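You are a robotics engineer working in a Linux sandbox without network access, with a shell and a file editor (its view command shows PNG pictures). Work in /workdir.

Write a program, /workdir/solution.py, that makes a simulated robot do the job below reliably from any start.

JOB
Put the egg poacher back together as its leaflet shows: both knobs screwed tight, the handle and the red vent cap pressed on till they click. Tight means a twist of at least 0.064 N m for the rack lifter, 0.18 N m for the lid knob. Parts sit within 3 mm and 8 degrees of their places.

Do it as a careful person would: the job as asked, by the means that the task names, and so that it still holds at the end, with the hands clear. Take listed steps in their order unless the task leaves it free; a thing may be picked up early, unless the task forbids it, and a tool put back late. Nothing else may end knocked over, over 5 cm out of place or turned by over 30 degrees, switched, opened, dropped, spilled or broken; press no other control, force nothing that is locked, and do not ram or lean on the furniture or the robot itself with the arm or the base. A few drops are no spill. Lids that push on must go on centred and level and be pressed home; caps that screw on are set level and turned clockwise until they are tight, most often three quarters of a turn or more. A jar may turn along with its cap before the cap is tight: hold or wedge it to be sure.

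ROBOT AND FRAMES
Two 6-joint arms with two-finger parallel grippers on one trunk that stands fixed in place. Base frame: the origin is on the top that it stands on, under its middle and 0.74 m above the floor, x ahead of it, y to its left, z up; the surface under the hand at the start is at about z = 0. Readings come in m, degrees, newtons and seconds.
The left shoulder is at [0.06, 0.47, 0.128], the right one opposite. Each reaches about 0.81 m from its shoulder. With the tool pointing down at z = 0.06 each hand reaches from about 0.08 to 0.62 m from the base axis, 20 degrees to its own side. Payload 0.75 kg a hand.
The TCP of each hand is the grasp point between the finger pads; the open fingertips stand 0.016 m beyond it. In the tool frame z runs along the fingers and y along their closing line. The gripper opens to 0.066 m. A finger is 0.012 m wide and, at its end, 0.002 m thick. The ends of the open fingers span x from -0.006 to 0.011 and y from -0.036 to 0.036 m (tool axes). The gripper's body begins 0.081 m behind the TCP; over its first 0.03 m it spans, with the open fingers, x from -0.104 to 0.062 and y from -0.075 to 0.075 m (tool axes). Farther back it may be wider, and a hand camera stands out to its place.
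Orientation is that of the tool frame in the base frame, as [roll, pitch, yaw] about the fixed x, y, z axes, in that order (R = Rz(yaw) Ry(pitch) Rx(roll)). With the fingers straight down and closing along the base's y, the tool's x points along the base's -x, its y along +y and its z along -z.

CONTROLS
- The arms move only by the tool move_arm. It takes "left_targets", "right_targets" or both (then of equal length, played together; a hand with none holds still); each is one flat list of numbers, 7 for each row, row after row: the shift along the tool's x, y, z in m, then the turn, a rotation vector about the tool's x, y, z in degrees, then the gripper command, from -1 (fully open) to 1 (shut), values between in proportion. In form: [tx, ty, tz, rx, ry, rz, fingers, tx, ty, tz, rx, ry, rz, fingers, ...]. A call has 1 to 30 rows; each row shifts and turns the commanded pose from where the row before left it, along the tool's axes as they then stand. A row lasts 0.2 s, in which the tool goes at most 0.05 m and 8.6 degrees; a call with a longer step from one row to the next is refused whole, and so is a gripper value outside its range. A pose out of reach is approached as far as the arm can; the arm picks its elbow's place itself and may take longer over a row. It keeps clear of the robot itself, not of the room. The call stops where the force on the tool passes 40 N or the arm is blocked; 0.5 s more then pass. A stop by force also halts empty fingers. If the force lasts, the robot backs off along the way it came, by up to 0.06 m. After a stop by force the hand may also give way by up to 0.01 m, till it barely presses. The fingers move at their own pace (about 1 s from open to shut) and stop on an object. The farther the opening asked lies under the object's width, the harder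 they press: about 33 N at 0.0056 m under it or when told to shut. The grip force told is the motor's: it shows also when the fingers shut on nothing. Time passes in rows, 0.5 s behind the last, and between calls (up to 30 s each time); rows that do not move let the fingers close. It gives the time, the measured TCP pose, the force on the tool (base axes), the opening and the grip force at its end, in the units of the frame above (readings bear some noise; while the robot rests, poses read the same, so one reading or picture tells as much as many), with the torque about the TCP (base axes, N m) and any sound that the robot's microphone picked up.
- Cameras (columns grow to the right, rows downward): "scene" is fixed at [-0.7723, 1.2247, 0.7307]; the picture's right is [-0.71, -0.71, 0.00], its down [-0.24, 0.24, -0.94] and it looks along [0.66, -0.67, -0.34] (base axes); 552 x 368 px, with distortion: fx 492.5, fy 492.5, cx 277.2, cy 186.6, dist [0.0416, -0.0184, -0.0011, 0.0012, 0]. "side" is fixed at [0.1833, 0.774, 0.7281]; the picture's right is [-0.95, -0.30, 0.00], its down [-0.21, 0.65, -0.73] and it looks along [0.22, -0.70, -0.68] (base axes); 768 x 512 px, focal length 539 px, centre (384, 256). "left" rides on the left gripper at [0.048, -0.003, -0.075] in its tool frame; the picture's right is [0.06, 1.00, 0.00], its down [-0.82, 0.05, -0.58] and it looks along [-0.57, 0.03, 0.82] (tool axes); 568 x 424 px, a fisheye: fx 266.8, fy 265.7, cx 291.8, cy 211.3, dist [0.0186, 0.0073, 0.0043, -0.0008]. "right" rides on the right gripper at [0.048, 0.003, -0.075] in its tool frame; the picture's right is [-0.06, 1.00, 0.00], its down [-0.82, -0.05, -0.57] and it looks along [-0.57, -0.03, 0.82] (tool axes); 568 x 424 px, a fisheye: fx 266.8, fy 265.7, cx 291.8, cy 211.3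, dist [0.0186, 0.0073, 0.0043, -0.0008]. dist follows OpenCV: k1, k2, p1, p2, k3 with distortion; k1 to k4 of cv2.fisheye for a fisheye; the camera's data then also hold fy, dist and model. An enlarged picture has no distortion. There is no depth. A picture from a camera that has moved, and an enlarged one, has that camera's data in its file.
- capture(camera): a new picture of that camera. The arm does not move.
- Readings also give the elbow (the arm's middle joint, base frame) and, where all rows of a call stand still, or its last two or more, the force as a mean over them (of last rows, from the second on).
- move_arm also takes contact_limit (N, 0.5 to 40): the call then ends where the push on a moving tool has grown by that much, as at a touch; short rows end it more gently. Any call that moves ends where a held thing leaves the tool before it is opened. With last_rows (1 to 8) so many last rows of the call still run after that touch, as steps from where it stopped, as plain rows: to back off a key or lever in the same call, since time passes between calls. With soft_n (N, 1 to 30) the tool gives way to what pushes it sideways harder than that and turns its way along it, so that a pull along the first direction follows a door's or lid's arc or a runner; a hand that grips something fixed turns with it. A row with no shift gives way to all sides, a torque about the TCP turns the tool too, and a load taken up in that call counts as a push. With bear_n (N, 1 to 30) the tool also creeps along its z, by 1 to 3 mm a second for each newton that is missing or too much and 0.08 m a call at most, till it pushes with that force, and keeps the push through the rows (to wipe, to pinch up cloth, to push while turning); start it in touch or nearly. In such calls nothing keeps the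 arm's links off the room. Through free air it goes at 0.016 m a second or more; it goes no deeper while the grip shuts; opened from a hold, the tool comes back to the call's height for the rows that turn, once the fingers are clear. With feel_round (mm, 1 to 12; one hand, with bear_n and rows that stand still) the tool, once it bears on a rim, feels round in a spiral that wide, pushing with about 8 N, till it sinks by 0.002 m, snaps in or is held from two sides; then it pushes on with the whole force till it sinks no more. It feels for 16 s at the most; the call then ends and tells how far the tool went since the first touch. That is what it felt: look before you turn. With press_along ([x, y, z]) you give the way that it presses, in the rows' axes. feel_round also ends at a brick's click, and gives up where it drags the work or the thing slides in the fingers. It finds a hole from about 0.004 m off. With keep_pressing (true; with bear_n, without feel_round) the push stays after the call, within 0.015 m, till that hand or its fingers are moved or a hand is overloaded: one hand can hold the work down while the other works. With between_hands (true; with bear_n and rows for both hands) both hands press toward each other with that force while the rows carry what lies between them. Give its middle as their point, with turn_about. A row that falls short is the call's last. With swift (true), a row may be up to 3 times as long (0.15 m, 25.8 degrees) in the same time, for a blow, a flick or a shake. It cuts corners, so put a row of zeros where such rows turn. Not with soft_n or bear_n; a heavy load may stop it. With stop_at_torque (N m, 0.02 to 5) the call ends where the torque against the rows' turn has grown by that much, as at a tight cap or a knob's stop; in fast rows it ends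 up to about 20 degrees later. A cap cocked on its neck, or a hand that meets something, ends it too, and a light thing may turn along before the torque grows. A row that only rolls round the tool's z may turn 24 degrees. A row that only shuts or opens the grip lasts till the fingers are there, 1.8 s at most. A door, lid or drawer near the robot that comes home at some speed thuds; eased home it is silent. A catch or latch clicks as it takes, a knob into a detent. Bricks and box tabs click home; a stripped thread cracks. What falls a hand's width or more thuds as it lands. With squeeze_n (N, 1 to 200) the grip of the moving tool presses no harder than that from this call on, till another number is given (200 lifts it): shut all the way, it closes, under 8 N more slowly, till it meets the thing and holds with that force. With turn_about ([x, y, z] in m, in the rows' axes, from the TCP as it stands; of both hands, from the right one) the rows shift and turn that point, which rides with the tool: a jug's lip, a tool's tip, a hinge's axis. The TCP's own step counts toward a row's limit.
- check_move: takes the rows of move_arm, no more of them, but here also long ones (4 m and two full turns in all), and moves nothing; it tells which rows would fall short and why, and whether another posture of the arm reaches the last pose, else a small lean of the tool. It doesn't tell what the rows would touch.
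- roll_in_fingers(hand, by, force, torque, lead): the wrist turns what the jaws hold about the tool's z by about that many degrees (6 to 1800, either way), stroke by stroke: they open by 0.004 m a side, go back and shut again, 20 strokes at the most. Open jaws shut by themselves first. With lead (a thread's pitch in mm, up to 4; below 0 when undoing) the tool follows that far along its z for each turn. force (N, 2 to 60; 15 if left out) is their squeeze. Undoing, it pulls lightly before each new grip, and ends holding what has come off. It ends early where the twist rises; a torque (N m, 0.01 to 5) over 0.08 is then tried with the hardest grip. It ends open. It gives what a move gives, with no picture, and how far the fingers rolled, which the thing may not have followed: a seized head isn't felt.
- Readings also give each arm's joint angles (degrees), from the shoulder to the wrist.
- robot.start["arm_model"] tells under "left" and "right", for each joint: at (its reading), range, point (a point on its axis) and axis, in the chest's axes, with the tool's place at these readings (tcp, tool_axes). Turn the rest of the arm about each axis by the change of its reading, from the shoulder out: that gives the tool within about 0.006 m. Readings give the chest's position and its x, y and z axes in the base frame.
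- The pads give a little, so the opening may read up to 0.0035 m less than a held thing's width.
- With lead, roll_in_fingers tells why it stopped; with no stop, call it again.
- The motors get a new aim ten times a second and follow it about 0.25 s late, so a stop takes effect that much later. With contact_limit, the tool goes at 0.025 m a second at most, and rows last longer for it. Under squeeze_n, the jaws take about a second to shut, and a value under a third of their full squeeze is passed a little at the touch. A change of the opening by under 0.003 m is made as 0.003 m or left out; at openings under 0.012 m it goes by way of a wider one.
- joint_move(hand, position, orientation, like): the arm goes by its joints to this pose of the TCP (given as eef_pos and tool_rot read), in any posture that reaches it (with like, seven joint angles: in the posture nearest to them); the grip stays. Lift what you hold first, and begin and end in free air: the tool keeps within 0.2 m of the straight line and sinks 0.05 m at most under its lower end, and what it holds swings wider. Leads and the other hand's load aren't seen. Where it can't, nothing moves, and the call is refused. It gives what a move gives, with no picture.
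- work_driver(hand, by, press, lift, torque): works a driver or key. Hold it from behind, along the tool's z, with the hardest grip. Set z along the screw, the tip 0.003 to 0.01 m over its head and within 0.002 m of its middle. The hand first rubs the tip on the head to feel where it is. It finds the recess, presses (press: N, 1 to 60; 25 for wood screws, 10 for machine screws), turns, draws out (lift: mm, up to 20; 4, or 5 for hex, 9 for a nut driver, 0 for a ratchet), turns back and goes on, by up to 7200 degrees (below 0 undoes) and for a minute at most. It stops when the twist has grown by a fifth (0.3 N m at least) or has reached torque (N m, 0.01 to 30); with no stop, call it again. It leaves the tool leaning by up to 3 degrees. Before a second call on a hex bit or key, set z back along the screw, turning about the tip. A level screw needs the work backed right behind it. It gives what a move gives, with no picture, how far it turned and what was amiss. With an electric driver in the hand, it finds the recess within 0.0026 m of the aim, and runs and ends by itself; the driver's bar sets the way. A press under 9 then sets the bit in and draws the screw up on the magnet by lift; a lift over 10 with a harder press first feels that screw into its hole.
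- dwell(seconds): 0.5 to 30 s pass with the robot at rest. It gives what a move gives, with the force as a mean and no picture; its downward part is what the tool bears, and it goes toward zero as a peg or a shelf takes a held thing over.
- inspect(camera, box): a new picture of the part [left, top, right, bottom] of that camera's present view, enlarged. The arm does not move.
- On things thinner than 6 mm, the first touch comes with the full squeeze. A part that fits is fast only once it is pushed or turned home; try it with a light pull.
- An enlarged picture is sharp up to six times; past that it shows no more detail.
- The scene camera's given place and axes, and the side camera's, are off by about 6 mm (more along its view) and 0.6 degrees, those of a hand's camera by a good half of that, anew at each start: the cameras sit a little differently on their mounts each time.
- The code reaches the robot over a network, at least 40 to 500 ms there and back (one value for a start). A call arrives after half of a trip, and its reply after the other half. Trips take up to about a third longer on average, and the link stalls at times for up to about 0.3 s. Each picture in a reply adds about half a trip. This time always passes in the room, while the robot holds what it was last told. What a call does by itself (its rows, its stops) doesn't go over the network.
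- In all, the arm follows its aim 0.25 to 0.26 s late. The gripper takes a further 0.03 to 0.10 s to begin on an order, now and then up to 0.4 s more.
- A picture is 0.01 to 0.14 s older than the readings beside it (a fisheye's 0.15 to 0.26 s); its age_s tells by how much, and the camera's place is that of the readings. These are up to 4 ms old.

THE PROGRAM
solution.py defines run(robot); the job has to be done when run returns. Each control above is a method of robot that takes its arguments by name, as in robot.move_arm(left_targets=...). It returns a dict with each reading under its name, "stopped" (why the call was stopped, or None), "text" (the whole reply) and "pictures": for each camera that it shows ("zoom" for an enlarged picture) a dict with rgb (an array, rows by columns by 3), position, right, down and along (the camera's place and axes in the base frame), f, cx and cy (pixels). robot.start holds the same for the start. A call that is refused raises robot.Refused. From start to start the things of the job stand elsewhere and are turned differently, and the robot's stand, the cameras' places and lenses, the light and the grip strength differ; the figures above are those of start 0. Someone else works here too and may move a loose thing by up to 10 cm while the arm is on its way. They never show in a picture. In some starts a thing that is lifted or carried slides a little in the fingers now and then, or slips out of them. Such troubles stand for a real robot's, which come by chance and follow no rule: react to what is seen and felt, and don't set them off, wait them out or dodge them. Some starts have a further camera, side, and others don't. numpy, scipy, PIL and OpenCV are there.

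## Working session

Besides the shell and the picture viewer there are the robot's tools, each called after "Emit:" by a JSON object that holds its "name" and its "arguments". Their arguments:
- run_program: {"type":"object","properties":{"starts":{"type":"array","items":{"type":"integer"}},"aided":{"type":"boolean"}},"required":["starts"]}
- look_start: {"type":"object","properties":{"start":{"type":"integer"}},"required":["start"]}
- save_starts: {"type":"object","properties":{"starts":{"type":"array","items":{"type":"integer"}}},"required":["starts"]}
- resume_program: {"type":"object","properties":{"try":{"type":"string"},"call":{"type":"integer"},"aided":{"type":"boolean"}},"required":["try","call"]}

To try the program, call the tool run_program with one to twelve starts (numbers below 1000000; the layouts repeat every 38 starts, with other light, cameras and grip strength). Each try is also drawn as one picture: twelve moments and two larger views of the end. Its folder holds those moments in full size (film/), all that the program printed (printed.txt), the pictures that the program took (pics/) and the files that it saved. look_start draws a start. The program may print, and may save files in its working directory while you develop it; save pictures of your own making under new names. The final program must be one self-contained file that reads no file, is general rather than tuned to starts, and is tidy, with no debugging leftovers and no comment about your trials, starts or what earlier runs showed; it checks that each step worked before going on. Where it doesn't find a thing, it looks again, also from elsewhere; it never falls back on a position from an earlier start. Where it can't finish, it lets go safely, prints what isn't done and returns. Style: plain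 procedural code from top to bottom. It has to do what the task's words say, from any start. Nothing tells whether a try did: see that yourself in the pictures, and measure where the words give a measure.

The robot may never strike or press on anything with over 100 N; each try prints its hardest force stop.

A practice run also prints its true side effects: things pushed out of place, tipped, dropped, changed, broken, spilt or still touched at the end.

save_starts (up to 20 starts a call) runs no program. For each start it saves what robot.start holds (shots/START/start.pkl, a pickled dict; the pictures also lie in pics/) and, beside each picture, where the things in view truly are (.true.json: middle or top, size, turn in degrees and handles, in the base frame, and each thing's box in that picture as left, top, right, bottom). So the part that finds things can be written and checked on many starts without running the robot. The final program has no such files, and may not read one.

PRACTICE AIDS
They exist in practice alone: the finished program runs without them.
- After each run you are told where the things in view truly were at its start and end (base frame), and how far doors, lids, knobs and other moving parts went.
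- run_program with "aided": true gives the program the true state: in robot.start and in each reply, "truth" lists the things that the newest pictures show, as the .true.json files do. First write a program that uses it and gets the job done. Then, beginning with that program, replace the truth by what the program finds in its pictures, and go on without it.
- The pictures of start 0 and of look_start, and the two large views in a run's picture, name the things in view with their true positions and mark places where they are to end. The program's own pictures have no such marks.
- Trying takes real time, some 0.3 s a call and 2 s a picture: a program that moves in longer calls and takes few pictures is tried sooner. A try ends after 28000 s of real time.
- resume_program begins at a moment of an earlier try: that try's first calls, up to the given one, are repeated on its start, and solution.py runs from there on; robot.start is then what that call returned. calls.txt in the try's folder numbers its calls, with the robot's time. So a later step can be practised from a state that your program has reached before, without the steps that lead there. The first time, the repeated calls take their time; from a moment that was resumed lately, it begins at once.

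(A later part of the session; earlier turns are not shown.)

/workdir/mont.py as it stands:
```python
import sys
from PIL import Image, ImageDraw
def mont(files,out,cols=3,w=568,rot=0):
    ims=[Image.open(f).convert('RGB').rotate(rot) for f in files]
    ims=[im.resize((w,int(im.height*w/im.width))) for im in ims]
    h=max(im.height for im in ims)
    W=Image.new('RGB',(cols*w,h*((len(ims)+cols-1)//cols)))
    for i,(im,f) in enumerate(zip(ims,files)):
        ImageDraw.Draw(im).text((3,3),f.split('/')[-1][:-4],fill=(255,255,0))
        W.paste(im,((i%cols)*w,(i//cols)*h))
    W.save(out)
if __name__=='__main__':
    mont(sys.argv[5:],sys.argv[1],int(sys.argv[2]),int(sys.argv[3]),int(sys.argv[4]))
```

```bash
cd /workdir; ls; wc -l src/*.py devlog.py dev.py; cat build.sh show.sh
```

```text
build.sh
core.py
dev.py
devlog.py
lib0.py
mont.py
pics
plot.py
runs
shots
show.sh
solution.py
src
start0
tmp
vis0.py
  138 src/10_head.py
  112 src/20_motion.py
  102 src/25_shapes.py
  195 src/30_vision.py
   89 src/40_calib.py
  114 src/50_plan.py
   92 src/60_handle.py
   70 devlog.py
   91 dev.py
 1003 total
#!/bin/bash
cd /workdir; cat src/*.py > core.py; cat core.py "$@" > solution.py; python3 -c "import ast;ast.parse(open('solution.py').read())"
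#!/bin/bash
# show.sh run [glob] [cols] [w]
cd /workdir; python3 mont.py tmp/a.png ${3:-4} ${4:-400} 0 runs/$1/${2:-[0-9]*}.jpg
```

```bash
cd /workdir; cat src/10_head.py src/20_motion.py
```

```text
"""Assembles the egg poacher in the order of its leaflet.

Lengths are in m and angles in radians.  A pose is a 4 x 4 matrix.  The arms' readings are
corrected by a calibration made at the start, so all poses here are true base-frame poses.
"""
from types import SimpleNamespace

import cv2
import numpy as np
from scipy.spatial.transform import Rotation

MM = 0.001
DEG = np.pi / 180
HANDS = ("right", "left")
SHOULDER = {"left": np.array([0.06, 0.47, 0.128]), "right": np.array([0.06, -0.47, 0.128])}
UPPER_ARM, FOREARM, WRIST_TO_TCP = 0.30585, 0.3, 0.1998
FULL_OPENING = 0.066
TIP = 0.016                     # the fingertips lie this far beyond the TCP

state = SimpleNamespace()


class Trouble(Exception):
    """A step did not work; the message says what was found."""


# ---------------------------------------------------------------- poses and kinematics

def shift(x, y=0.0, z=0.0):
    pose = np.eye(4)
    pose[:3, 3] = x if np.ndim(x) else (x, y, z)
    return pose


def turn(x, y=0.0, z=0.0):
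    """The pose of a rotation vector."""
    pose = np.eye(4)
    pose[:3, :3] = cv2.Rodrigues(np.array(x if np.ndim(x) else (x, y, z), float))[0]
    return pose


def spin(angle):
    return turn(0, 0, angle)


def inverse(pose):
    return np.linalg.inv(pose)


def place_of(pose):
    return pose[:3, 3].copy()


def apply(pose, points):
    return np.asarray(points) @ pose[:3, :3].T + pose[:3, 3]


def rotation_vector(pose):
    return Rotation.from_matrix(pose[:3, :3]).as_rotvec()


def wrap(angle, period=2 * np.pi):
    return (angle + period / 2) % period - period / 2


def bearing(vector):
    return np.arctan2(vector[1], vector[0])


def norm(vector):
    return np.linalg.norm(vector, axis=-1)


def tilt_onto(axis):
    """The rotation vector that takes +z to this unit vector by the shortest way."""
    side = np.array([-axis[1], axis[0], 0.0])
    if norm(side) < 1e-9:
        return np.array([0.0, 0.0 if axis[2] > 0 else np.pi, 0.0])
    return side / norm(side) * np.arctan2(norm(side), axis[2])


def tilt_of(pose):
    return norm(tilt_onto(pose[:3, 2]))


def yaw_of(pose):
    return bearing((turn(-tilt_onto(pose[:3, 2])) @ pose)[:3, 0])


DOWN = turn(0, np.pi, 0)


def tool_at(place, yaw, lean=0.0):
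    """Fingers down, the camera looking toward yaw; lean swings the fingertips that way."""
    return shift(place) @ spin(yaw) @ turn(0, -lean, 0) @ DOWN


def forward(hand, q):
    return (shift(SHOULDER[hand]) @ spin(q[0]) @ turn(0, q[1], 0) @ shift(0, 0, UPPER_ARM)
            @ turn(0, q[2], 0) @ shift(0, 0, FOREARM) @ spin(q[3]) @ turn(0, q[4], 0)
            @ spin(q[5]) @ shift(0, 0, WRIST_TO_TCP))


def wrist_from_shoulder(hand, pose):
    return place_of(pose) - WRIST_TO_TCP * pose[:3, 2] - SHOULDER[hand]


def joints_for(hand, pose):
    wrist = wrist_from_shoulder(hand, pose)
    span = np.clip(norm(wrist), 0.05, UPPER_ARM + FOREARM - 1e-5)
    lift = np.arccos((UPPER_ARM ** 2 + span ** 2 - FOREARM ** 2) / (2 * UPPER_ARM * span))
    elbow = np.arccos((span ** 2 - UPPER_ARM ** 2 - FOREARM ** 2) / (2 * UPPER_ARM * FOREARM))
    shoulder = np.arctan2(norm(wrist[:2]), wrist[2]) - lift
    rest = (spin(bearing(wrist)) @ turn(0, shoulder + elbow, 0)).T @ pose
    return np.array([bearing(wrist), shoulder, elbow, bearing(rest[:3, 2]),
                     np.arccos(np.clip(rest[2, 2], -1, 1)), np.arctan2(rest[2, 1], -rest[2, 0])])


def with_offsets(hand, pose, offsets):
    """Where the tool gets to from this pose if each joint turns on by its offset."""
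    q = joints_for(hand, pose)
    return forward(hand, q + offsets) @ inverse(forward(hand, q)) @ pose


def read_pose(reply, hand):
    pose = shift(reply[hand + "_eef_pos"])
    pose[:3, :3] = Rotation.from_euler("xyz", reply[hand + "_tool_rot"], degrees=True).as_matrix()
    return pose


def tool(hand):
    return with_offsets(hand, read_pose(state.reply, hand), state.arm[hand].offsets)


def opening(hand):
    return state.reply[hand + "_width"]


# ---------------------------------------------------------------- moving

def send(hand, steps, **options):
    """Plays pose steps (tool axes) as rows; tells whether all of them ran."""
    rows = [[*step[:3, 3], *rotation_vector(step) / DEG, state.arm[hand].grip] for step in steps]
    for first in range(0, len(rows), 30):
        flat = [float(value) for row in rows[first:first + 30] for value in row]
        state.reply = state.robot.move_arm(**{hand + "_targets": flat}, **options)
        if state.reply["stopped"]:
            return False
    return True


def polar(hand, pose):
    """A pose as bearing, distance and height from the shoulder, lean and wrist roll."""
    out = place_of(pose) - SHOULDER[hand]
    local = spin(-bearing(out)) @ pose @ DOWN
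    return np.array([bearing(out), norm(out[:2]), out[2], *tilt_onto(local[:3, 2])[:2], yaw_of(local)])


def from_polar(hand, p):
    return (shift(SHOULDER[hand]) @ spin(p[0]) @ shift(p[1], 0, p[2])
            @ turn(p[3], p[4], 0) @ spin(p[5]) @ DOWN)


def steps_to(hand, goal, pace):
    """The steps to a pose; they swing round the shoulder and never cross the wrist's stop."""
    a = polar(hand, read_pose(state.reply, hand))
    b = polar(hand, with_offsets(hand, goal, -state.arm[hand].offsets))
    d = b - a
    length = norm(np.array([d[0] * max(a[1], b[1]), d[1], d[2]]))
    angle = norm(np.array([d[3], d[4], abs(d[0] + d[5])])) + abs(d[0]) * norm(b[3:5])
    count = int(max(length / pace, angle / (7.5 * DEG))) + 1
    path = [from_polar(hand, a + d * k / count) for k in range(count + 1)]
    return [inverse(here) @ there for here, there in zip(path, path[1:])]


def move(hand, goal, within=5 * MM, pace=0.04, tries=4):
    """Goes to a pose, making up for the joints' friction till the tool is near enough."""
    for _ in range(tries):
        if not send(hand, steps_to(hand, goal, pace)):
            raise Trouble(f"the {hand} arm was stopped: {state.reply['stopped']}")
        miss = inverse(goal) @ tool(hand)
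        if norm(place_of(miss)) < within and norm(rotation_vector(miss)) < 1.5 * DEG:
            break


def nudge(hand, by, rotate=(0, 0, 0), rows=1, **options):
    """Shifts and turns the tool a little (base axes); tells whether that ran to its end."""
    axes = tool(hand)[:3, :3].T
    step = shift(axes @ by / rows) @ turn(axes @ rotate / rows)
    return send(hand, [step] * rows, **options)


def set_fingers(hand, width, squeeze=200):
    """Opens to this width; width 0 shuts the fingers with that squeeze."""
    state.arm[hand].grip = float(np.clip(1 - 2 * width / FULL_OPENING, -1, 1))
    send(hand, [np.eye(4)] * 2, squeeze_n=squeeze)


def correction(hand, goal):
    """The shift and the turn (base axes) that the tool lacks to this pose."""
    now = tool(hand)
    return place_of(goal) - place_of(now), rotation_vector(goal @ inverse(now))


def centre_on(hand, goal, within=0.5 * MM, tries=6):
    """Brings the tool onto the vertical through the goal; its height may drift."""
    for _ in range(tries):
        by, rotate = correction(hand, goal)
        if norm(by[:2]) < within and norm(rotate) < 1.2 * DEG:
            break
        nudge(hand, by * [0.7, 0.7, 0], 0.4 * rotate)


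def sink_to(hand, goal, short=1.2 * MM, most=25):
    """Lowers the tool to the goal in small corrected steps; tells whether it got that low."""
    stuck = 0.0
    for _ in range(most):
        by, rotate = correction(hand, goal)
        if by[2] > -short:
            return True
        if stuck > 0.016:
            return False
        drop = min(0.012, max(2 * MM, -0.5 * by[2]))
        if not nudge(hand, by * [0.6, 0.6, 0] - [0, 0, drop], 0.3 * rotate, rows=2):
            return False
        sunk = correction(hand, goal)[0][2] - by[2]
        stuck = stuck + drop - sunk if sunk < 0.3 * drop else 0.0
    return False


def relax(hand):
    """Takes back the push that the soft arm has stored, so that it stays put when it lets go."""
    for _ in range(5):
        push = state.reply[hand + "_wrist_force"][2]
        if push < 2.0:
            break
        nudge(hand, np.array([0, 0, min(0.65 * MM * push, 0.012)]))


def wrist_roll(hand):
    return joints_for(hand, read_pose(state.reply, hand))[5]


def roll_to(hand, angle, pace, **options):
    """Rolls the wrist alone; clockwise from above is toward larger angles."""
    way = angle - wrist_roll(hand)
    count = int(abs(way) / pace) + 1
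    return send(hand, [spin(way / count)] * count, **options)
```

```bash
cd /workdir; cat src/25_shapes.py src/30_vision.py
```

```text
# ---------------------------------------------------------------- what things look like (in mm)

DARK = -np.ones(3) / np.sqrt(3)
REDDISH = np.array([1.0, -1.0, 0.0])
TEAL = np.array([-1.0, 0.5, 0.5])


def round_solid(*rings, sides=36, at=(0, 0)):
    """The convex solid round circles given as (radius, height)."""
    angle = np.arange(sides) * 2 * np.pi / sides
    return MM * np.vstack([np.c_[at[0] + r * np.cos(angle), at[1] + r * np.sin(angle),
                                 np.full(sides, z)] for r, z in rings])


def box_solid(xs, ys, zs):
    return MM * np.array([(x, y, z) for x in xs for y in ys for z in zs], float)


def circle(radius, height, count, at=(0, 0)):
    points = round_solid((radius, height), sides=count, at=at)
    angle = np.arange(count) * 2 * np.pi / count
    return points, np.c_[-np.sin(angle), np.cos(angle), np.zeros(count)]


def polyline(corners, spacing):
    points, tangents = [], []
    for a, b in zip(np.array(corners[:-1], float), np.array(corners[1:], float)):
        count = max(1, round(norm(b - a) / spacing))
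        points += [a + (b - a) * (k + 0.5) / count for k in range(count)]
        tangents += [(b - a) / norm(b - a)] * count
    return MM * np.array(points), np.array(tangents)


def make_shape(solids=(), lines=(), tint=None, spacing=1.0, faint=0.12):
    """Convex solids that give the outline, further edges, and the colour inside the outline."""
    return SimpleNamespace(solids=solids, lines=lines, tint=tint, spacing=spacing * MM, faint=faint)


def finger_solids(width):
    tip = [(9.0, -0.1, 16), (9.0, 1.6, 16), (-1.2, -0.1, 16), (-1.2, 1.6, 16),
           (19.7, 27, -40), (19.7, 0, -40), (-23, 0, -40), (-23, 27, -40)]
    root = box_solid((-45, 21), (6, 70), (-62, -27))
    return [(solid + [0, width / 2, 0]) * [1, side, 1]
            for solid in (MM * np.array(tip), root) for side in (1, -1)]


def fingertip_shape(width):
    corners = np.array([(13.9, 13.3, -10), (8.95, 1.53, 16), (8.95, -0.13, 16), (-1.15, -0.13, 16),
                        (-10.25, 2.44, -10)]) + [0, width / MM / 2, 0]
    return make_shape(lines=[polyline(corners * [1, side, 1], 1.0) for side in (1, -1)], faint=0.2)


BOARD_SIZE = np.array([0.175, 0.44])
BOARD_TOP = 0.012
BOARD = make_shape([box_solid((-175, 175), (-440, 440), (0, 12))], tint=REDDISH, spacing=8, faint=0.06)


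def rectangle(x0, x1, y, z):
    return polyline([(x0, -y, z), (x1, -y, z), (x1, y, z), (x0, y, z), (x0, -y, z)], 0.7)


def rounded_box(x, y, z, radius):
    corners = []
    for up in np.linspace(0, np.pi / 2, 4):
        for side in np.linspace(0, np.pi / 2, 4):
            a, b, c = radius * (1 - np.array([np.cos(up) * np.cos(side), np.cos(up) * np.sin(side), np.sin(up)]))
            corners.append(box_solid((a - x, x - a), (b - y, y - b), (c, z - c)))
    return np.vstack(corners)


HOLES = [(35.35 * a, 35.35 * b) for a, b in ((1, 1), (-1, 1), (-1, -1), (1, -1))]
PAN_RIM = [circle(98, 58, 200), circle(95, 58, 200)]
PAN_TAB = polyline([(101, -12, 35.6), (131, -12, 35.6), (131, 12, 35.6), (101, 12, 35.6)], 0.7)
RACK_HOLES = [circle(30.6, 8, 100, at) for at in HOLES]
RACK_STUD = round_solid((3, 8), (3, 18), (2.1, 19))
LID_STUD = round_solid((3, 23), (3, 39), (2.1, 40))
NIPPLE = round_solid((3, 24.6), (3, 31), (2, 32.5), at=(0, 46))
CUP_BODY = [round_solid((21, 0), (29, 25.7), sides=48), round_solid((34.6, 25.7), (34.6, 27), sides=60)]
CUP_TAB = box_solid((31.7, 34.7), (-7, 7), (27, 43))

SHAPES = {
    "pan": make_shape(lines=PAN_RIM + [PAN_TAB]),
    "rack": make_shape([RACK_STUD], RACK_HOLES + [circle(92.8, 8, 200)], spacing=0.5),
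    "lid": make_shape([LID_STUD, NIPPLE], [circle(99.1, 9, 200), circle(88.1, 11, 200),
                                           circle(6, 24.6, 40, (0, 46))], spacing=0.5),
    "cup": make_shape(CUP_BODY + [CUP_TAB], [circle(28.3, 27, 100)], TEAL, 1.5),
    "handle": make_shape([rounded_box(74.4, 11.8, 17.6, 3.8)],
                         [rectangle(-69, -52, 3, 17.6), circle(3.8, 17.6, 24, (61.6, 0))], DARK, 1.5),
    "lifter": make_shape([round_solid((6.9, 0), (6.9, 12)), round_solid((10.4, 12), (10.4, 22), (9, 24.3))],
                         tint=DARK, spacing=0.7),
    "knob": make_shape([round_solid((10.5, 0), (10.5, 11)),
                        round_solid((10.5, 11), (18.6, 16.6), (18.6, 25.8), (15.7, 29.3))], tint=DARK),
    "guard": make_shape([round_solid((22, 0), (22, 8), sides=60)], [circle(3.6, 8, 24)], DARK),
    "cap": make_shape([round_solid((7.5, 0), (7.5, 13), (4, 14.6))], tint=REDDISH, spacing=0.7),
}
BULK = {kind: list(shape.solids) for kind, shape in SHAPES.items()}
BULK["pan"] += [round_solid((98, 0), (98, 58)), box_solid((98, 131), (-12, 12), (30, 48))]
BULK["rack"] += [round_solid((93, 0), (93, 8))]
BULK["lid"] += [round_solid((99, 0), (99, 11)), round_solid((85, 11), (85, 23))]
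POINTS = {kind: np.vstack(solids) for kind, solids in BULK.items()}


# ---------------------------------------------------------------- pictures

def to_pixels(view, points):
    """Camera-frame points to pixels."""
    x, y, z = np.moveaxis(points, -1, 0)
    if view.dist is None:
        scale = 1 / np.maximum(z, 1e-3)
    else:
        radius = np.hypot(x, y) + 1e-12
        angle = np.arctan2(radius, z)
        scale = angle * np.polyval([*view.dist[::-1], 1], angle ** 2) / radius
    return np.stack([x * scale, y * scale], -1) * view.focal + view.centre


def make_view(hand, picture, width):
    camera = shift(picture["position"])
    axes = np.c_[picture["right"], picture["down"], picture["along"]]
    camera[:3, :3] = Rotation.from_matrix(axes).as_matrix()
    view = SimpleNamespace(
        hand=hand, read_camera=camera, width=width, rgb=picture["rgb"], dist=picture.get("dist"),
        focal=np.array([picture["f"], picture.get("fy", picture["f"])]),
        centre=np.array([picture["cx"], picture["cy"]]),
        image=cv2.GaussianBlur(np.sqrt(picture["rgb"].astype(np.float32) + 8), (0, 0), 0.7))
    return view


def locate_view(view):
    """Gives a view its true poses and the mask of what the fingers and the lens leave free."""
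    arm = state.arm[view.hand]
    view.tool = with_offsets(view.hand, view.read_camera @ inverse(arm.read_mount), arm.offsets)
    view.camera = view.tool @ arm.mount
    hidden = paint(view, finger_solids(view.width), inverse(arm.mount))
    if view.dist is not None:
        v, u = np.indices(hidden.shape)
        hidden[np.hypot(u - view.centre[0], v - view.centre[1]) > 1.07 * view.focal[0]] = 1
    margin = 2 * int(view.focal[0] * 0.008) + 1
    view.free = cv2.dilate(hidden, np.ones((margin, margin), np.uint8)) == 0
    view.free[[0, 1, -2, -1]] = view.free[:, [0, 1, -2, -1]] = False
    return view


def look(hand):
    """A new wide picture."""
    picture = state.robot.capture(camera=hand)["pictures"][hand]
    return locate_view(make_view(hand, picture, opening(hand)))


def look_at(hand, place, radius):
    """A new enlarged picture of a ball round this place."""
    arm = state.arm[hand]
    seen = apply(inverse(tool(hand) @ arm.mount), place)
    height, width = arm.lens.rgb.shape[:2]
    half = np.clip(arm.lens.focal[0] * np.arctan(radius / norm(seen)), 35, 190)
    u, v = np.clip(to_pixels(arm.lens, seen), half, [width - half, height - half])
    box = [round(float(edge)) for edge in (u - half, v - half, u + half, v + half)]
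    picture = state.robot.inspect(camera=hand, box=box)["pictures"]["zoom"]
    return locate_view(make_view(hand, picture, opening(hand)))


def sample(image, pixels):
    pixels = pixels.astype(np.float32)
    return cv2.remap(image, pixels[..., 0], pixels[..., 1], cv2.INTER_LINEAR,
                     borderMode=cv2.BORDER_REPLICATE)


def is_free(view, pixels):
    u = np.clip(np.round(pixels[..., 0]), 0, view.free.shape[1] - 1).astype(int)
    v = np.clip(np.round(pixels[..., 1]), 0, view.free.shape[0] - 1).astype(int)
    return view.free[v, u]


def hull(points):
    """The indices of a convex solid's outline, clockwise on the picture (camera-frame points)."""
    flat = points[:, :2] / np.maximum(points[:, 2:], 2 * MM)
    return cv2.convexHull(flat.astype(np.float32), returnPoints=False)[:, 0], flat


def paint(view, solids, pose):
    """The mask of convex solids that lie at this pose in the camera's frame."""
    mask = np.zeros(view.rgb.shape[:2], np.uint8)
    for solid in solids:
        points = apply(pose, solid)
        corners = points[hull(points)[0]]
        along = np.linspace(0, 1, 6, endpoint=False)[:, None, None]
        border = (corners + along * (np.roll(corners, -1, 0) - corners)).swapaxes(0, 1)
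        pixels = np.clip(to_pixels(view, border.reshape(-1, 3)), -4000, 4000)
        cv2.fillPoly(mask, [np.round(pixels * 8).astype(np.int32)], 1, shift=3)
    return mask


def outline(shape, pose):
    """Points and tangents on a shape's edges as a camera sees them, and which are its outline."""
    points, tangents = [np.zeros((0, 3))], [np.zeros((0, 3))]
    hulls = [hull(apply(pose, solid)) for solid in shape.solids]
    for solid, (order, _) in zip(shape.solids, hulls):
        corners = solid[np.r_[order, order[0]]]
        run = np.r_[0, np.cumsum(norm(np.diff(corners, axis=0)))]
        at = np.arange(shape.spacing / 2, run[-1], shape.spacing)
        edge = np.searchsorted(run, at) - 1
        way = (corners[edge + 1] - corners[edge]) / np.diff(run)[edge, None]
        spots = corners[edge] + way * (at - run[edge])[:, None]
        seen = apply(pose, spots)
        keep = seen[:, 2] > 0.02
        for other, (border, flat) in zip(shape.solids, hulls):
            if other is not solid:
                side = np.roll(flat[border], -1, 0) - flat[border]
                gap = (seen[:, :2] / seen[:, 2:])[:, None] - flat[border]
                depth = (side[:, 0] * gap[..., 1] - side[:, 1] * gap[..., 0]) / (norm(side) + 1e-12)
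                keep &= depth.min(1) < -0.001
        points.append(spots[keep])
        tangents.append(way[keep])
    count = sum(map(len, points))
    points = np.vstack(points + [line[0] for line in shape.lines])
    tangents = np.vstack(tangents + [line[1] for line in shape.lines])
    return points, tangents, np.arange(len(points)) < count


def find_edges(view, shape, pose, window):
    """Seeks the picture's edges across a shape's edges, up to window (m) away from them."""
    points, tangents, outer = outline(shape, pose)
    seen = apply(pose, points)
    pixels = to_pixels(view, seen)
    keep = is_free(view, pixels) & (seen[:, 2] > 0.02)
    if not keep.any():
        return None
    points, pixels, outer, seen = points[keep], pixels[keep], outer[keep], seen[keep]
    along = to_pixels(view, apply(pose, points + 1e-4 * tangents[keep])) - pixels
    along /= norm(along)[:, None] + 1e-12
    across = np.c_[along[:, 1], -along[:, 0]]
    reach = max(1.5, window * view.focal[0] / np.median(norm(seen)))
    stride = max(0.5, reach / 16)
    offsets = np.arange(-reach - 2 * stride, reach + 2.1 * stride, stride)
    spots = pixels[:, None] + offsets[:, None] * across[:, None]
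    profile = sum(sample(view.image, spots + side * along[:, None]) for side in (-2, 0, 2)) / 3
    fall = (profile[:, :-2] - profile[:, 2:]) / np.sqrt(2 * stride)
    strength = norm(fall)
    if shape.tint is not None:
        strength[outer] = fall[outer] @ shape.tint
    strength *= is_free(view, spots[:, 1:-1])
    offsets = offsets[1:-1]
    before, here, after = strength[:, :-2], strength[:, 1:-1], strength[:, 2:]
    merit = np.minimum(here, 1.0) * (here > before) * (here >= after)
    best = (merit * np.exp(-(offsets[1:-1] / reach) ** 2)).argmax(1)
    a, b, c, found = (each[np.arange(len(best)), best] for each in (before, here, after, merit))
    miss = offsets[best + 1] + stride * (a - c) / (2 * np.minimum(a - 2 * b + c, -1e-6))
    return SimpleNamespace(points=points, across=across, reach=reach, miss=miss,
                           pixels=pixels + miss[:, None] * across,
                           weight=np.clip((found - shape.faint) / shape.faint, 0, 1))


def fit(sights, spread, windows):
    """Fits parameters, zero to begin with and known to within spread, to the pictures' edges.

    sights(x) lists each view with a shape and that shape's pose in the camera's frame.
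    Returns the parameters and the share of the edges in sight that were found in their place.
    """
    spread = np.array(spread, float)
    x, share = np.zeros(len(spread)), 0.0
    for window in windows:
        now = sights(x * spread)
        nearby = [sights((x + 1e-3 * unit) * spread) for unit in np.eye(len(x))]
        slopes, misses, weights = [np.zeros((0, len(x)))], [np.zeros(0)], [np.zeros(0)]
        for k, (view, shape, pose) in enumerate(now):
            edges = find_edges(view, shape, pose, window)
            if edges is None:
                continue
            pixels = to_pixels(view, np.array(
                [apply(each[k][2], edges.points) for each in [now] + nearby]))
            slopes.append(((pixels[1:] - pixels[0]) * edges.across).sum(2).T * 3e3 / edges.reach)
            misses.append(3 * edges.miss / edges.reach)
            weights.append(edges.weight)
        slope, miss, weight = np.vstack(slopes), np.concatenate(misses), np.concatenate(weights)
        step = np.zeros(len(x))
        for _ in range(6):
            trust = 0.3 * weight / (1 + (miss - slope @ step) ** 2) ** 2
            step = np.linalg.solve(slope.T * trust @ slope + np.eye(len(x)),
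                                   slope.T * trust @ miss - x)
        x += step
        share = np.sum((abs(miss - slope @ step) < 1.5) * (weight > 0.3)) / max(len(miss), 25)
    return x * spread, share


def displaced(pose, x):
    """A pose shifted by x[:3] and turned about its own origin by x[3:6] (base axes)."""
    return shift(place_of(pose) + x[:3]) @ turn(x[3:6]) @ shift(-place_of(pose)) @ pose


def fit_pose(views, shape, pose, spread, windows):
    """Refines a shape's pose; spread is how well its x, y, z, tilt and yaw are known."""
    side, height, tilt, yaw = spread
    x, share = fit(lambda x: [(v, shape, inverse(v.camera) @ displaced(pose, x)) for v in views],
                   [side, side, height, tilt, tilt, yaw], windows)
    return displaced(pose, x), share
```

```bash
cd /workdir; cat src/40_calib.py src/50_plan.py src/60_handle.py
```

```text
# ---------------------------------------------------------------- calibration

SURVEY = [(0.30, 0.07, 0.22, 0), (0.30, 0.07, 0.22, 90), (0.27, 0.16, 0.26, 180), (0.17, 0.12, 0.24, 45),
          (0.25, 0.20, 0.25, -90), (0.39, 0.25, 0.24, 0), (0.37, 0.40, 0.23, 90)]
SIDE = {"left": 1, "right": -1}


def begin(robot):
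    state.robot, state.reply, state.arm = robot, robot.start, {}
    for hand in HANDS:
        lens = make_view(hand, robot.start["pictures"][hand], opening(hand))
        mount = inverse(read_pose(robot.start, hand)) @ lens.read_camera
        state.arm[hand] = SimpleNamespace(offsets=np.zeros(6), grip=-1.0, lens=lens,
                                          read_mount=mount, mount=mount)
    state.board = shift(0.35, 0, 0)


def survey_pose(hand, x, y, z, yaw):
    return tool_at((x, SIDE[hand] * y, z), -SIDE[hand] * yaw * DEG)


def park(hand):
    move(hand, survey_pose(hand, *SURVEY[-1]), tries=1)


def survey(hand):
    """Wide pictures of this arm's half of the table; the arm ends parked."""
    views = []
    for stop in SURVEY:
        move(hand, survey_pose(hand, *stop), tries=1)
        views.append(look(hand))
    return views


def calibrate_mount(hand, views):
    """Finds where the camera sits on the hand from the outline of the fingertips."""
    arm = state.arm[hand]
    for view in views:
        view.free = np.ones(view.rgb.shape[:2], bool)

    def sights(x):
        return [(v, fingertip_shape(v.width), inverse(shift(start + x) @ arm.mount)) for v in views]

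    best = (-1, None)
    for start in 4 * MM * np.array([(x, y, 0) for x in (0, -1, 1) for y in (0, -1, 1)]):
        x, share = fit(sights, [4 * MM] * 3, MM * np.array([4, 3, 2, 1, 0.5, 0.5]))
        if share > best[0] + 0.02:
            best = (share, start + x)
    arm.mount = shift(best[1]) @ arm.mount
    return best[0]


def calibrate_joints(views, board):
    """Fits both arms' zero errors, the cameras' aim and the board's pose to the board's outline."""
    read_tools = [view.read_camera @ inverse(state.arm[view.hand].read_mount) for view in views]

    def unpack(x):
        arms = {}
        for hand, part in zip(HANDS, (x[:9], x[9:18])):
            mount = state.arm[hand].mount
            tip = shift(apply(inverse(mount), [0.004, 0, TIP]))
            arms[hand] = (part[:6], mount @ tip @ turn(part[6:]) @ inverse(tip))
        return arms, board @ shift(x[18], x[19]) @ spin(x[20])

    def sights(x):
        arms, pose = unpack(x)
        return [(v, BOARD, inverse(with_offsets(v.hand, read, arms[v.hand][0]) @ arms[v.hand][1]) @ pose)
                for v, read in zip(views, read_tools)]

    spread = [*DEG * np.array([1, 0.7, 0.7, 3, 3, 3, 0.4, 0.4, 0.4] * 2), 0.02, 0.04, 2 * DEG]
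    x, share = fit(sights, spread, MM * np.array([70, 60, 45, 30, 20, 12, 8, 5, 3, 2, 2]))
    return (share, *unpack(x))


def calibrate():
    """Surveys the table with both hands, calibrates on the pictures and returns them."""
    park("left")
    views = []
    for hand in HANDS:
        wide = survey(hand)
        tips = look_at(hand, apply(tool(hand), [0.004, 0, 0.008]), 0.05)
        calibrate_mount(hand, wide[::2] + [tips])
        views += [locate_view(view) for view in wide]
    share, arms, state.board = calibrate_joints(views, state.board)
    for hand in HANDS:
        state.arm[hand].offsets, state.arm[hand].mount = arms[hand]
    return [locate_view(view) for view in views]


# ---------------------------------------------------------------- planning a grasp

# The point that is pinched (part's frame), the same point in the tool's frame, the width there
# (all in mm), and the leans that the tool may have (degrees).
LEANS = (0, 10, -10, 20, -20, 30)
GRIPS = {
    "rack": ((0, 0, 14.5), (3.5, 0, 11), 6, LEANS),
    "lid": ((0, 0, 32), (3.5, 0, 10), 6, LEANS),
    "cup": ((33.2, 0, 38), (3.5, 0, 11), 3, LEANS),
    "handle": ((-56, 0, 10), (3.0, 0, 10), 24, (0,)),
    "lifter": ((0, 0, 17), (0, 0, 8), 21, (0,)),
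    "knob": ((0, 0, 21), (0, 0, 7), 37, (0,)),
    "guard": ((0, 0, 5), (3.5, 0, 12.5), 44, LEANS),
    "cap": ((0, 0, 8), (3.5, 0, 11), 15, LEANS),
}
ANY_YAW = np.arange(24) * 15 * DEG
CELL = 0.002
CORNER = np.array([-0.15, -0.65])


def grasps_of(kind):
    """The tool's poses in a part's frame, each with what its lean costs."""
    on_part, on_tool, _, leans = GRIPS[kind]
    yaws = {"cup": (np.pi / 2, -np.pi / 2), "handle": (np.pi, 0)}.get(kind, ANY_YAW)
    return [(tool_at(MM * np.array(on_part), yaw, lean * DEG) @ shift(-MM * np.array(on_tool)),
             (lean / 15) ** 2 + (lean < 0)) for yaw in yaws for lean in leans]


def cells_of(points):
    return (np.asarray(points)[..., :2] - CORNER) / CELL


def height_map(without=None, margin=3 * MM):
    """How high the table, the fixed things and the parts stand, each widened by the margin."""
    heights = np.zeros((650, 450), np.float32)
    solids = [apply(thing.pose, solid) for thing in state.things if thing is not without
              for solid in BULK[thing.kind]]
    solids += [round_solid((42, 100)), round_solid((20, 900))]
    solids += [round_solid((95, 60), at=place[:2] / MM) for place in SHOULDER.values()]
    solids += [apply(state.board, box_solid((x, 500), (-500, 500), (2 * (x - 170),))) for x in range(190, 300, 10)]
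    for solid in sorted(solids, key=lambda solid: solid[:, 2].max()):
        border = cv2.convexHull(np.round(cells_of(solid)).astype(np.int32))
        cv2.fillConvexPoly(heights, border, float(solid[:, 2].max()))
    size = 2 * round(margin / CELL) + 1
    return cv2.dilate(heights, cv2.getStructuringElement(cv2.MORPH_ELLIPSE, (size, size)))


def height_at(heights, points):
    u, v = np.moveaxis(np.round(cells_of(points)).astype(int), -1, 0)
    return heights[np.clip(v, 0, heights.shape[0] - 1), np.clip(u, 0, heights.shape[1] - 1)]


def ground_at(points):
    on_board = (abs(apply(inverse(state.board), points)[..., :2]) < BOARD_SIZE).all(-1)
    return on_board * BOARD_TOP


def hand_points(width):
    """Points on the underside of the gripper with its fingers this wide open."""
    points = []
    for back in (0, 6, 12, 20, 30, 45, 60, 80):
        for x in np.linspace(-1.2 - 0.4 * back, 9 + 0.2 * back, 4):
            for y in np.linspace(0, 2 + 0.47 * back, 3) + width / MM / 2:
                points += [(x, y, 16 - back), (x, -y, 16 - back)]
    points += [(x, y, -81) for x in np.linspace(-104, 62, 12) for y in np.linspace(-75, 75, 11)]
    points += [(x, y, -68) for x in (40, 60, 78) for y in (-25, 0, 25)]
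    return MM * np.array(points)


def is_clear(points, heights):
    return bool((points[:, 2] > np.maximum(height_at(heights, points), ground_at(points)) - 1.5 * MM).all())


def strain(hand, pose):
    """What it costs the arm to stand at this pose; infinite where it can't."""
    q = joints_for(hand, pose) - state.arm[hand].offsets
    span = norm(wrist_from_shoulder(hand, pose))
    lowest = -8 if hand == "right" else -45
    if span > 0.601 or q[1] < lowest * DEG or abs(q[5]) > 168 * DEG or not 12 * DEG < q[4] < 122 * DEG:
        return np.inf
    return (max(0, span - 0.57) / 0.015) ** 2 + (q[5] / (110 * DEG)) ** 2 + (max(0, 0.25 - span) / 0.03) ** 2


def stroke_strain(hand, pose, rise):
    return max(strain(hand, pose), strain(hand, shift(0, 0, rise) @ pose))


def gap_for(kind):
    """How wide the fingers open to go round a part."""
    return min(GRIPS[kind][2] * MM + 0.016, FULL_OPENING)


def plan(thing, goals, hands=HANDS, grasps=None, goal_is_free=False):
    """The best hand, grasp and goal to take a part to one of these poses, or None."""
    tight, roomy = height_map(thing, 2 * MM), height_map(thing, 7 * MM)
    points = hand_points(gap_for(thing.kind))
    best = None
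    for grasp, lean_cost in grasps or grasps_of(thing.kind):
        pick = thing.pose @ grasp
        if not is_clear(apply(pick, points), tight):
            continue
        pick_cost = lean_cost + 4 * (not is_clear(apply(pick, points), roomy))
        for hand in hands:
            cost = pick_cost + stroke_strain(hand, pick, 0.04)
            if cost >= (best.cost if best else np.inf):
                continue
            for goal in goals:
                total = cost + 2 * stroke_strain(hand, goal @ grasp, 0.03)
                if total < (best.cost if best else np.inf) and (
                        goal_is_free or is_clear(apply(goal @ grasp, points), roomy)):
                    best = SimpleNamespace(cost=total, hand=hand, grasp=grasp, goal=goal)
    return best


# ---------------------------------------------------------------- picking and placing

def middle_of(thing):
    points = POINTS[thing.kind]
    return apply(thing.pose, (points.min(0) + points.max(0)) / 2)


def radius_of(thing):
    return float(np.ptp(POINTS[thing.kind], axis=0).max() / 2)


def take_turn(hand):
    """Gives this arm the room by parking the other."""
    if state.working not in (None, hand):
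        travel(state.working, survey_pose(state.working, *SURVEY[-1]))
    state.working = hand


def travel(hand, goal, load=None):
    """Goes to a pose up, across and down, high enough for the fingers and their load."""
    now = tool(hand)
    reach, depth = 0.05, TIP
    if load is not None:
        hanging = [apply(pose @ load.grasp_inverse, POINTS[load.kind]) - place_of(pose) for pose in (now, goal)]
        reach = max(reach, norm(hanging[0][:, :2]).max() + 0.02)
        depth = max(depth, *(-points[:, 2].min() for points in hanging))
    a, b = polar(hand, now), polar(hand, goal)
    path = [place_of(from_polar(hand, a + (b - a) * t)) for t in np.linspace(0, 1, 30)]
    heights = height_map(load)
    heights[heights > 0.15] = 0
    under = max(height_at(heights, path + reach * t * np.array([np.cos(way), np.sin(way), 0])).max()
                for way in ANY_YAW for t in (0, 0.25, 0.5, 0.75, 1))
    level = max(under, BOARD_TOP) + depth + 0.022
    if now[2, 3] < level - 5 * MM:
        move(hand, shift(0, 0, level - now[2, 3]) @ now, within=12 * MM)
    if goal[2, 3] < level:
        move(hand, shift(0, 0, level - goal[2, 3]) @ goal, tries=1)
    move(hand, goal, within=8 * MM)


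def refit(thing, views, side=6 * MM, height=1 * MM, tilt=0.3 * DEG, yaw=5 * DEG):
    """Refines a part's pose from pictures; returns the share of its edges that were found."""
    windows = [window for window in MM * np.array([16, 11, 7, 4, 2.5, 1.5, 1, 0.7]) if window < 2.5 * side]
    thing.pose, share = fit_pose(views, SHAPES[thing.kind], thing.pose, (side, height, tilt, yaw), windows)
    return share


def refit_held(hand, thing):
    """Looks at the part in the fingers and notes how it lies there."""
    held = thing.grasp_inverse
    pinch = MM * np.array(GRIPS[thing.kind][1])
    now = tool(hand)
    view = look_at(hand, apply(now @ held, MM * np.array(GRIPS[thing.kind][0])), min(2.2 * radius_of(thing), 0.07))

    def moved(x):
        return shift(pinch + x[:3]) @ turn(x[3:]) @ shift(-pinch) @ held

    spread = [1.5 * MM, 0.5 * MM, 0.8 * MM, 1 * DEG, 2 * DEG, 2 * DEG]
    x, share = fit(lambda x: [(view, SHAPES[thing.kind], inverse(state.arm[hand].mount) @ moved(x))],
                   spread, MM * np.array([5, 3.5, 2.5, 1.5, 1, 0.7, 0.5]))
    thing.grasp_inverse = moved(x)
    thing.pose = tool(hand) @ thing.grasp_inverse
    return share


def holds(hand, thing):
    return abs(opening(hand) - GRIPS[thing.kind][2] * MM + 1 * MM) < 3 * MM


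def pick(hand, thing, grasp):
    """Takes a part from where it lies and lifts it a little."""
    take_turn(hand)
    travel(hand, shift(0, 0, 0.045) @ thing.pose @ grasp)
    set_fingers(hand, max(gap_for(thing.kind), 0.045))
    view = look_at(hand, middle_of(thing), radius_of(thing) + 0.02)
    refit(thing, [view])
    set_fingers(hand, gap_for(thing.kind))
    goal = thing.pose @ grasp
    centre_on(hand, goal, within=1 * MM)
    sink_to(hand, goal)
    thing.grasp_inverse = inverse(tool(hand)) @ thing.pose
    set_fingers(hand, 0)
    move(hand, shift(0, 0, 0.03) @ tool(hand), within=12 * MM, pace=0.01)
    refit_held(hand, thing)


def let_go(hand, thing, play=8 * MM):
    thing.pose = tool(hand) @ thing.grasp_inverse
    set_fingers(hand, GRIPS[thing.kind][2] * MM + play)
    move(hand, shift(0, 0, 0.04) @ tool(hand), within=12 * MM, pace=0.01)
```

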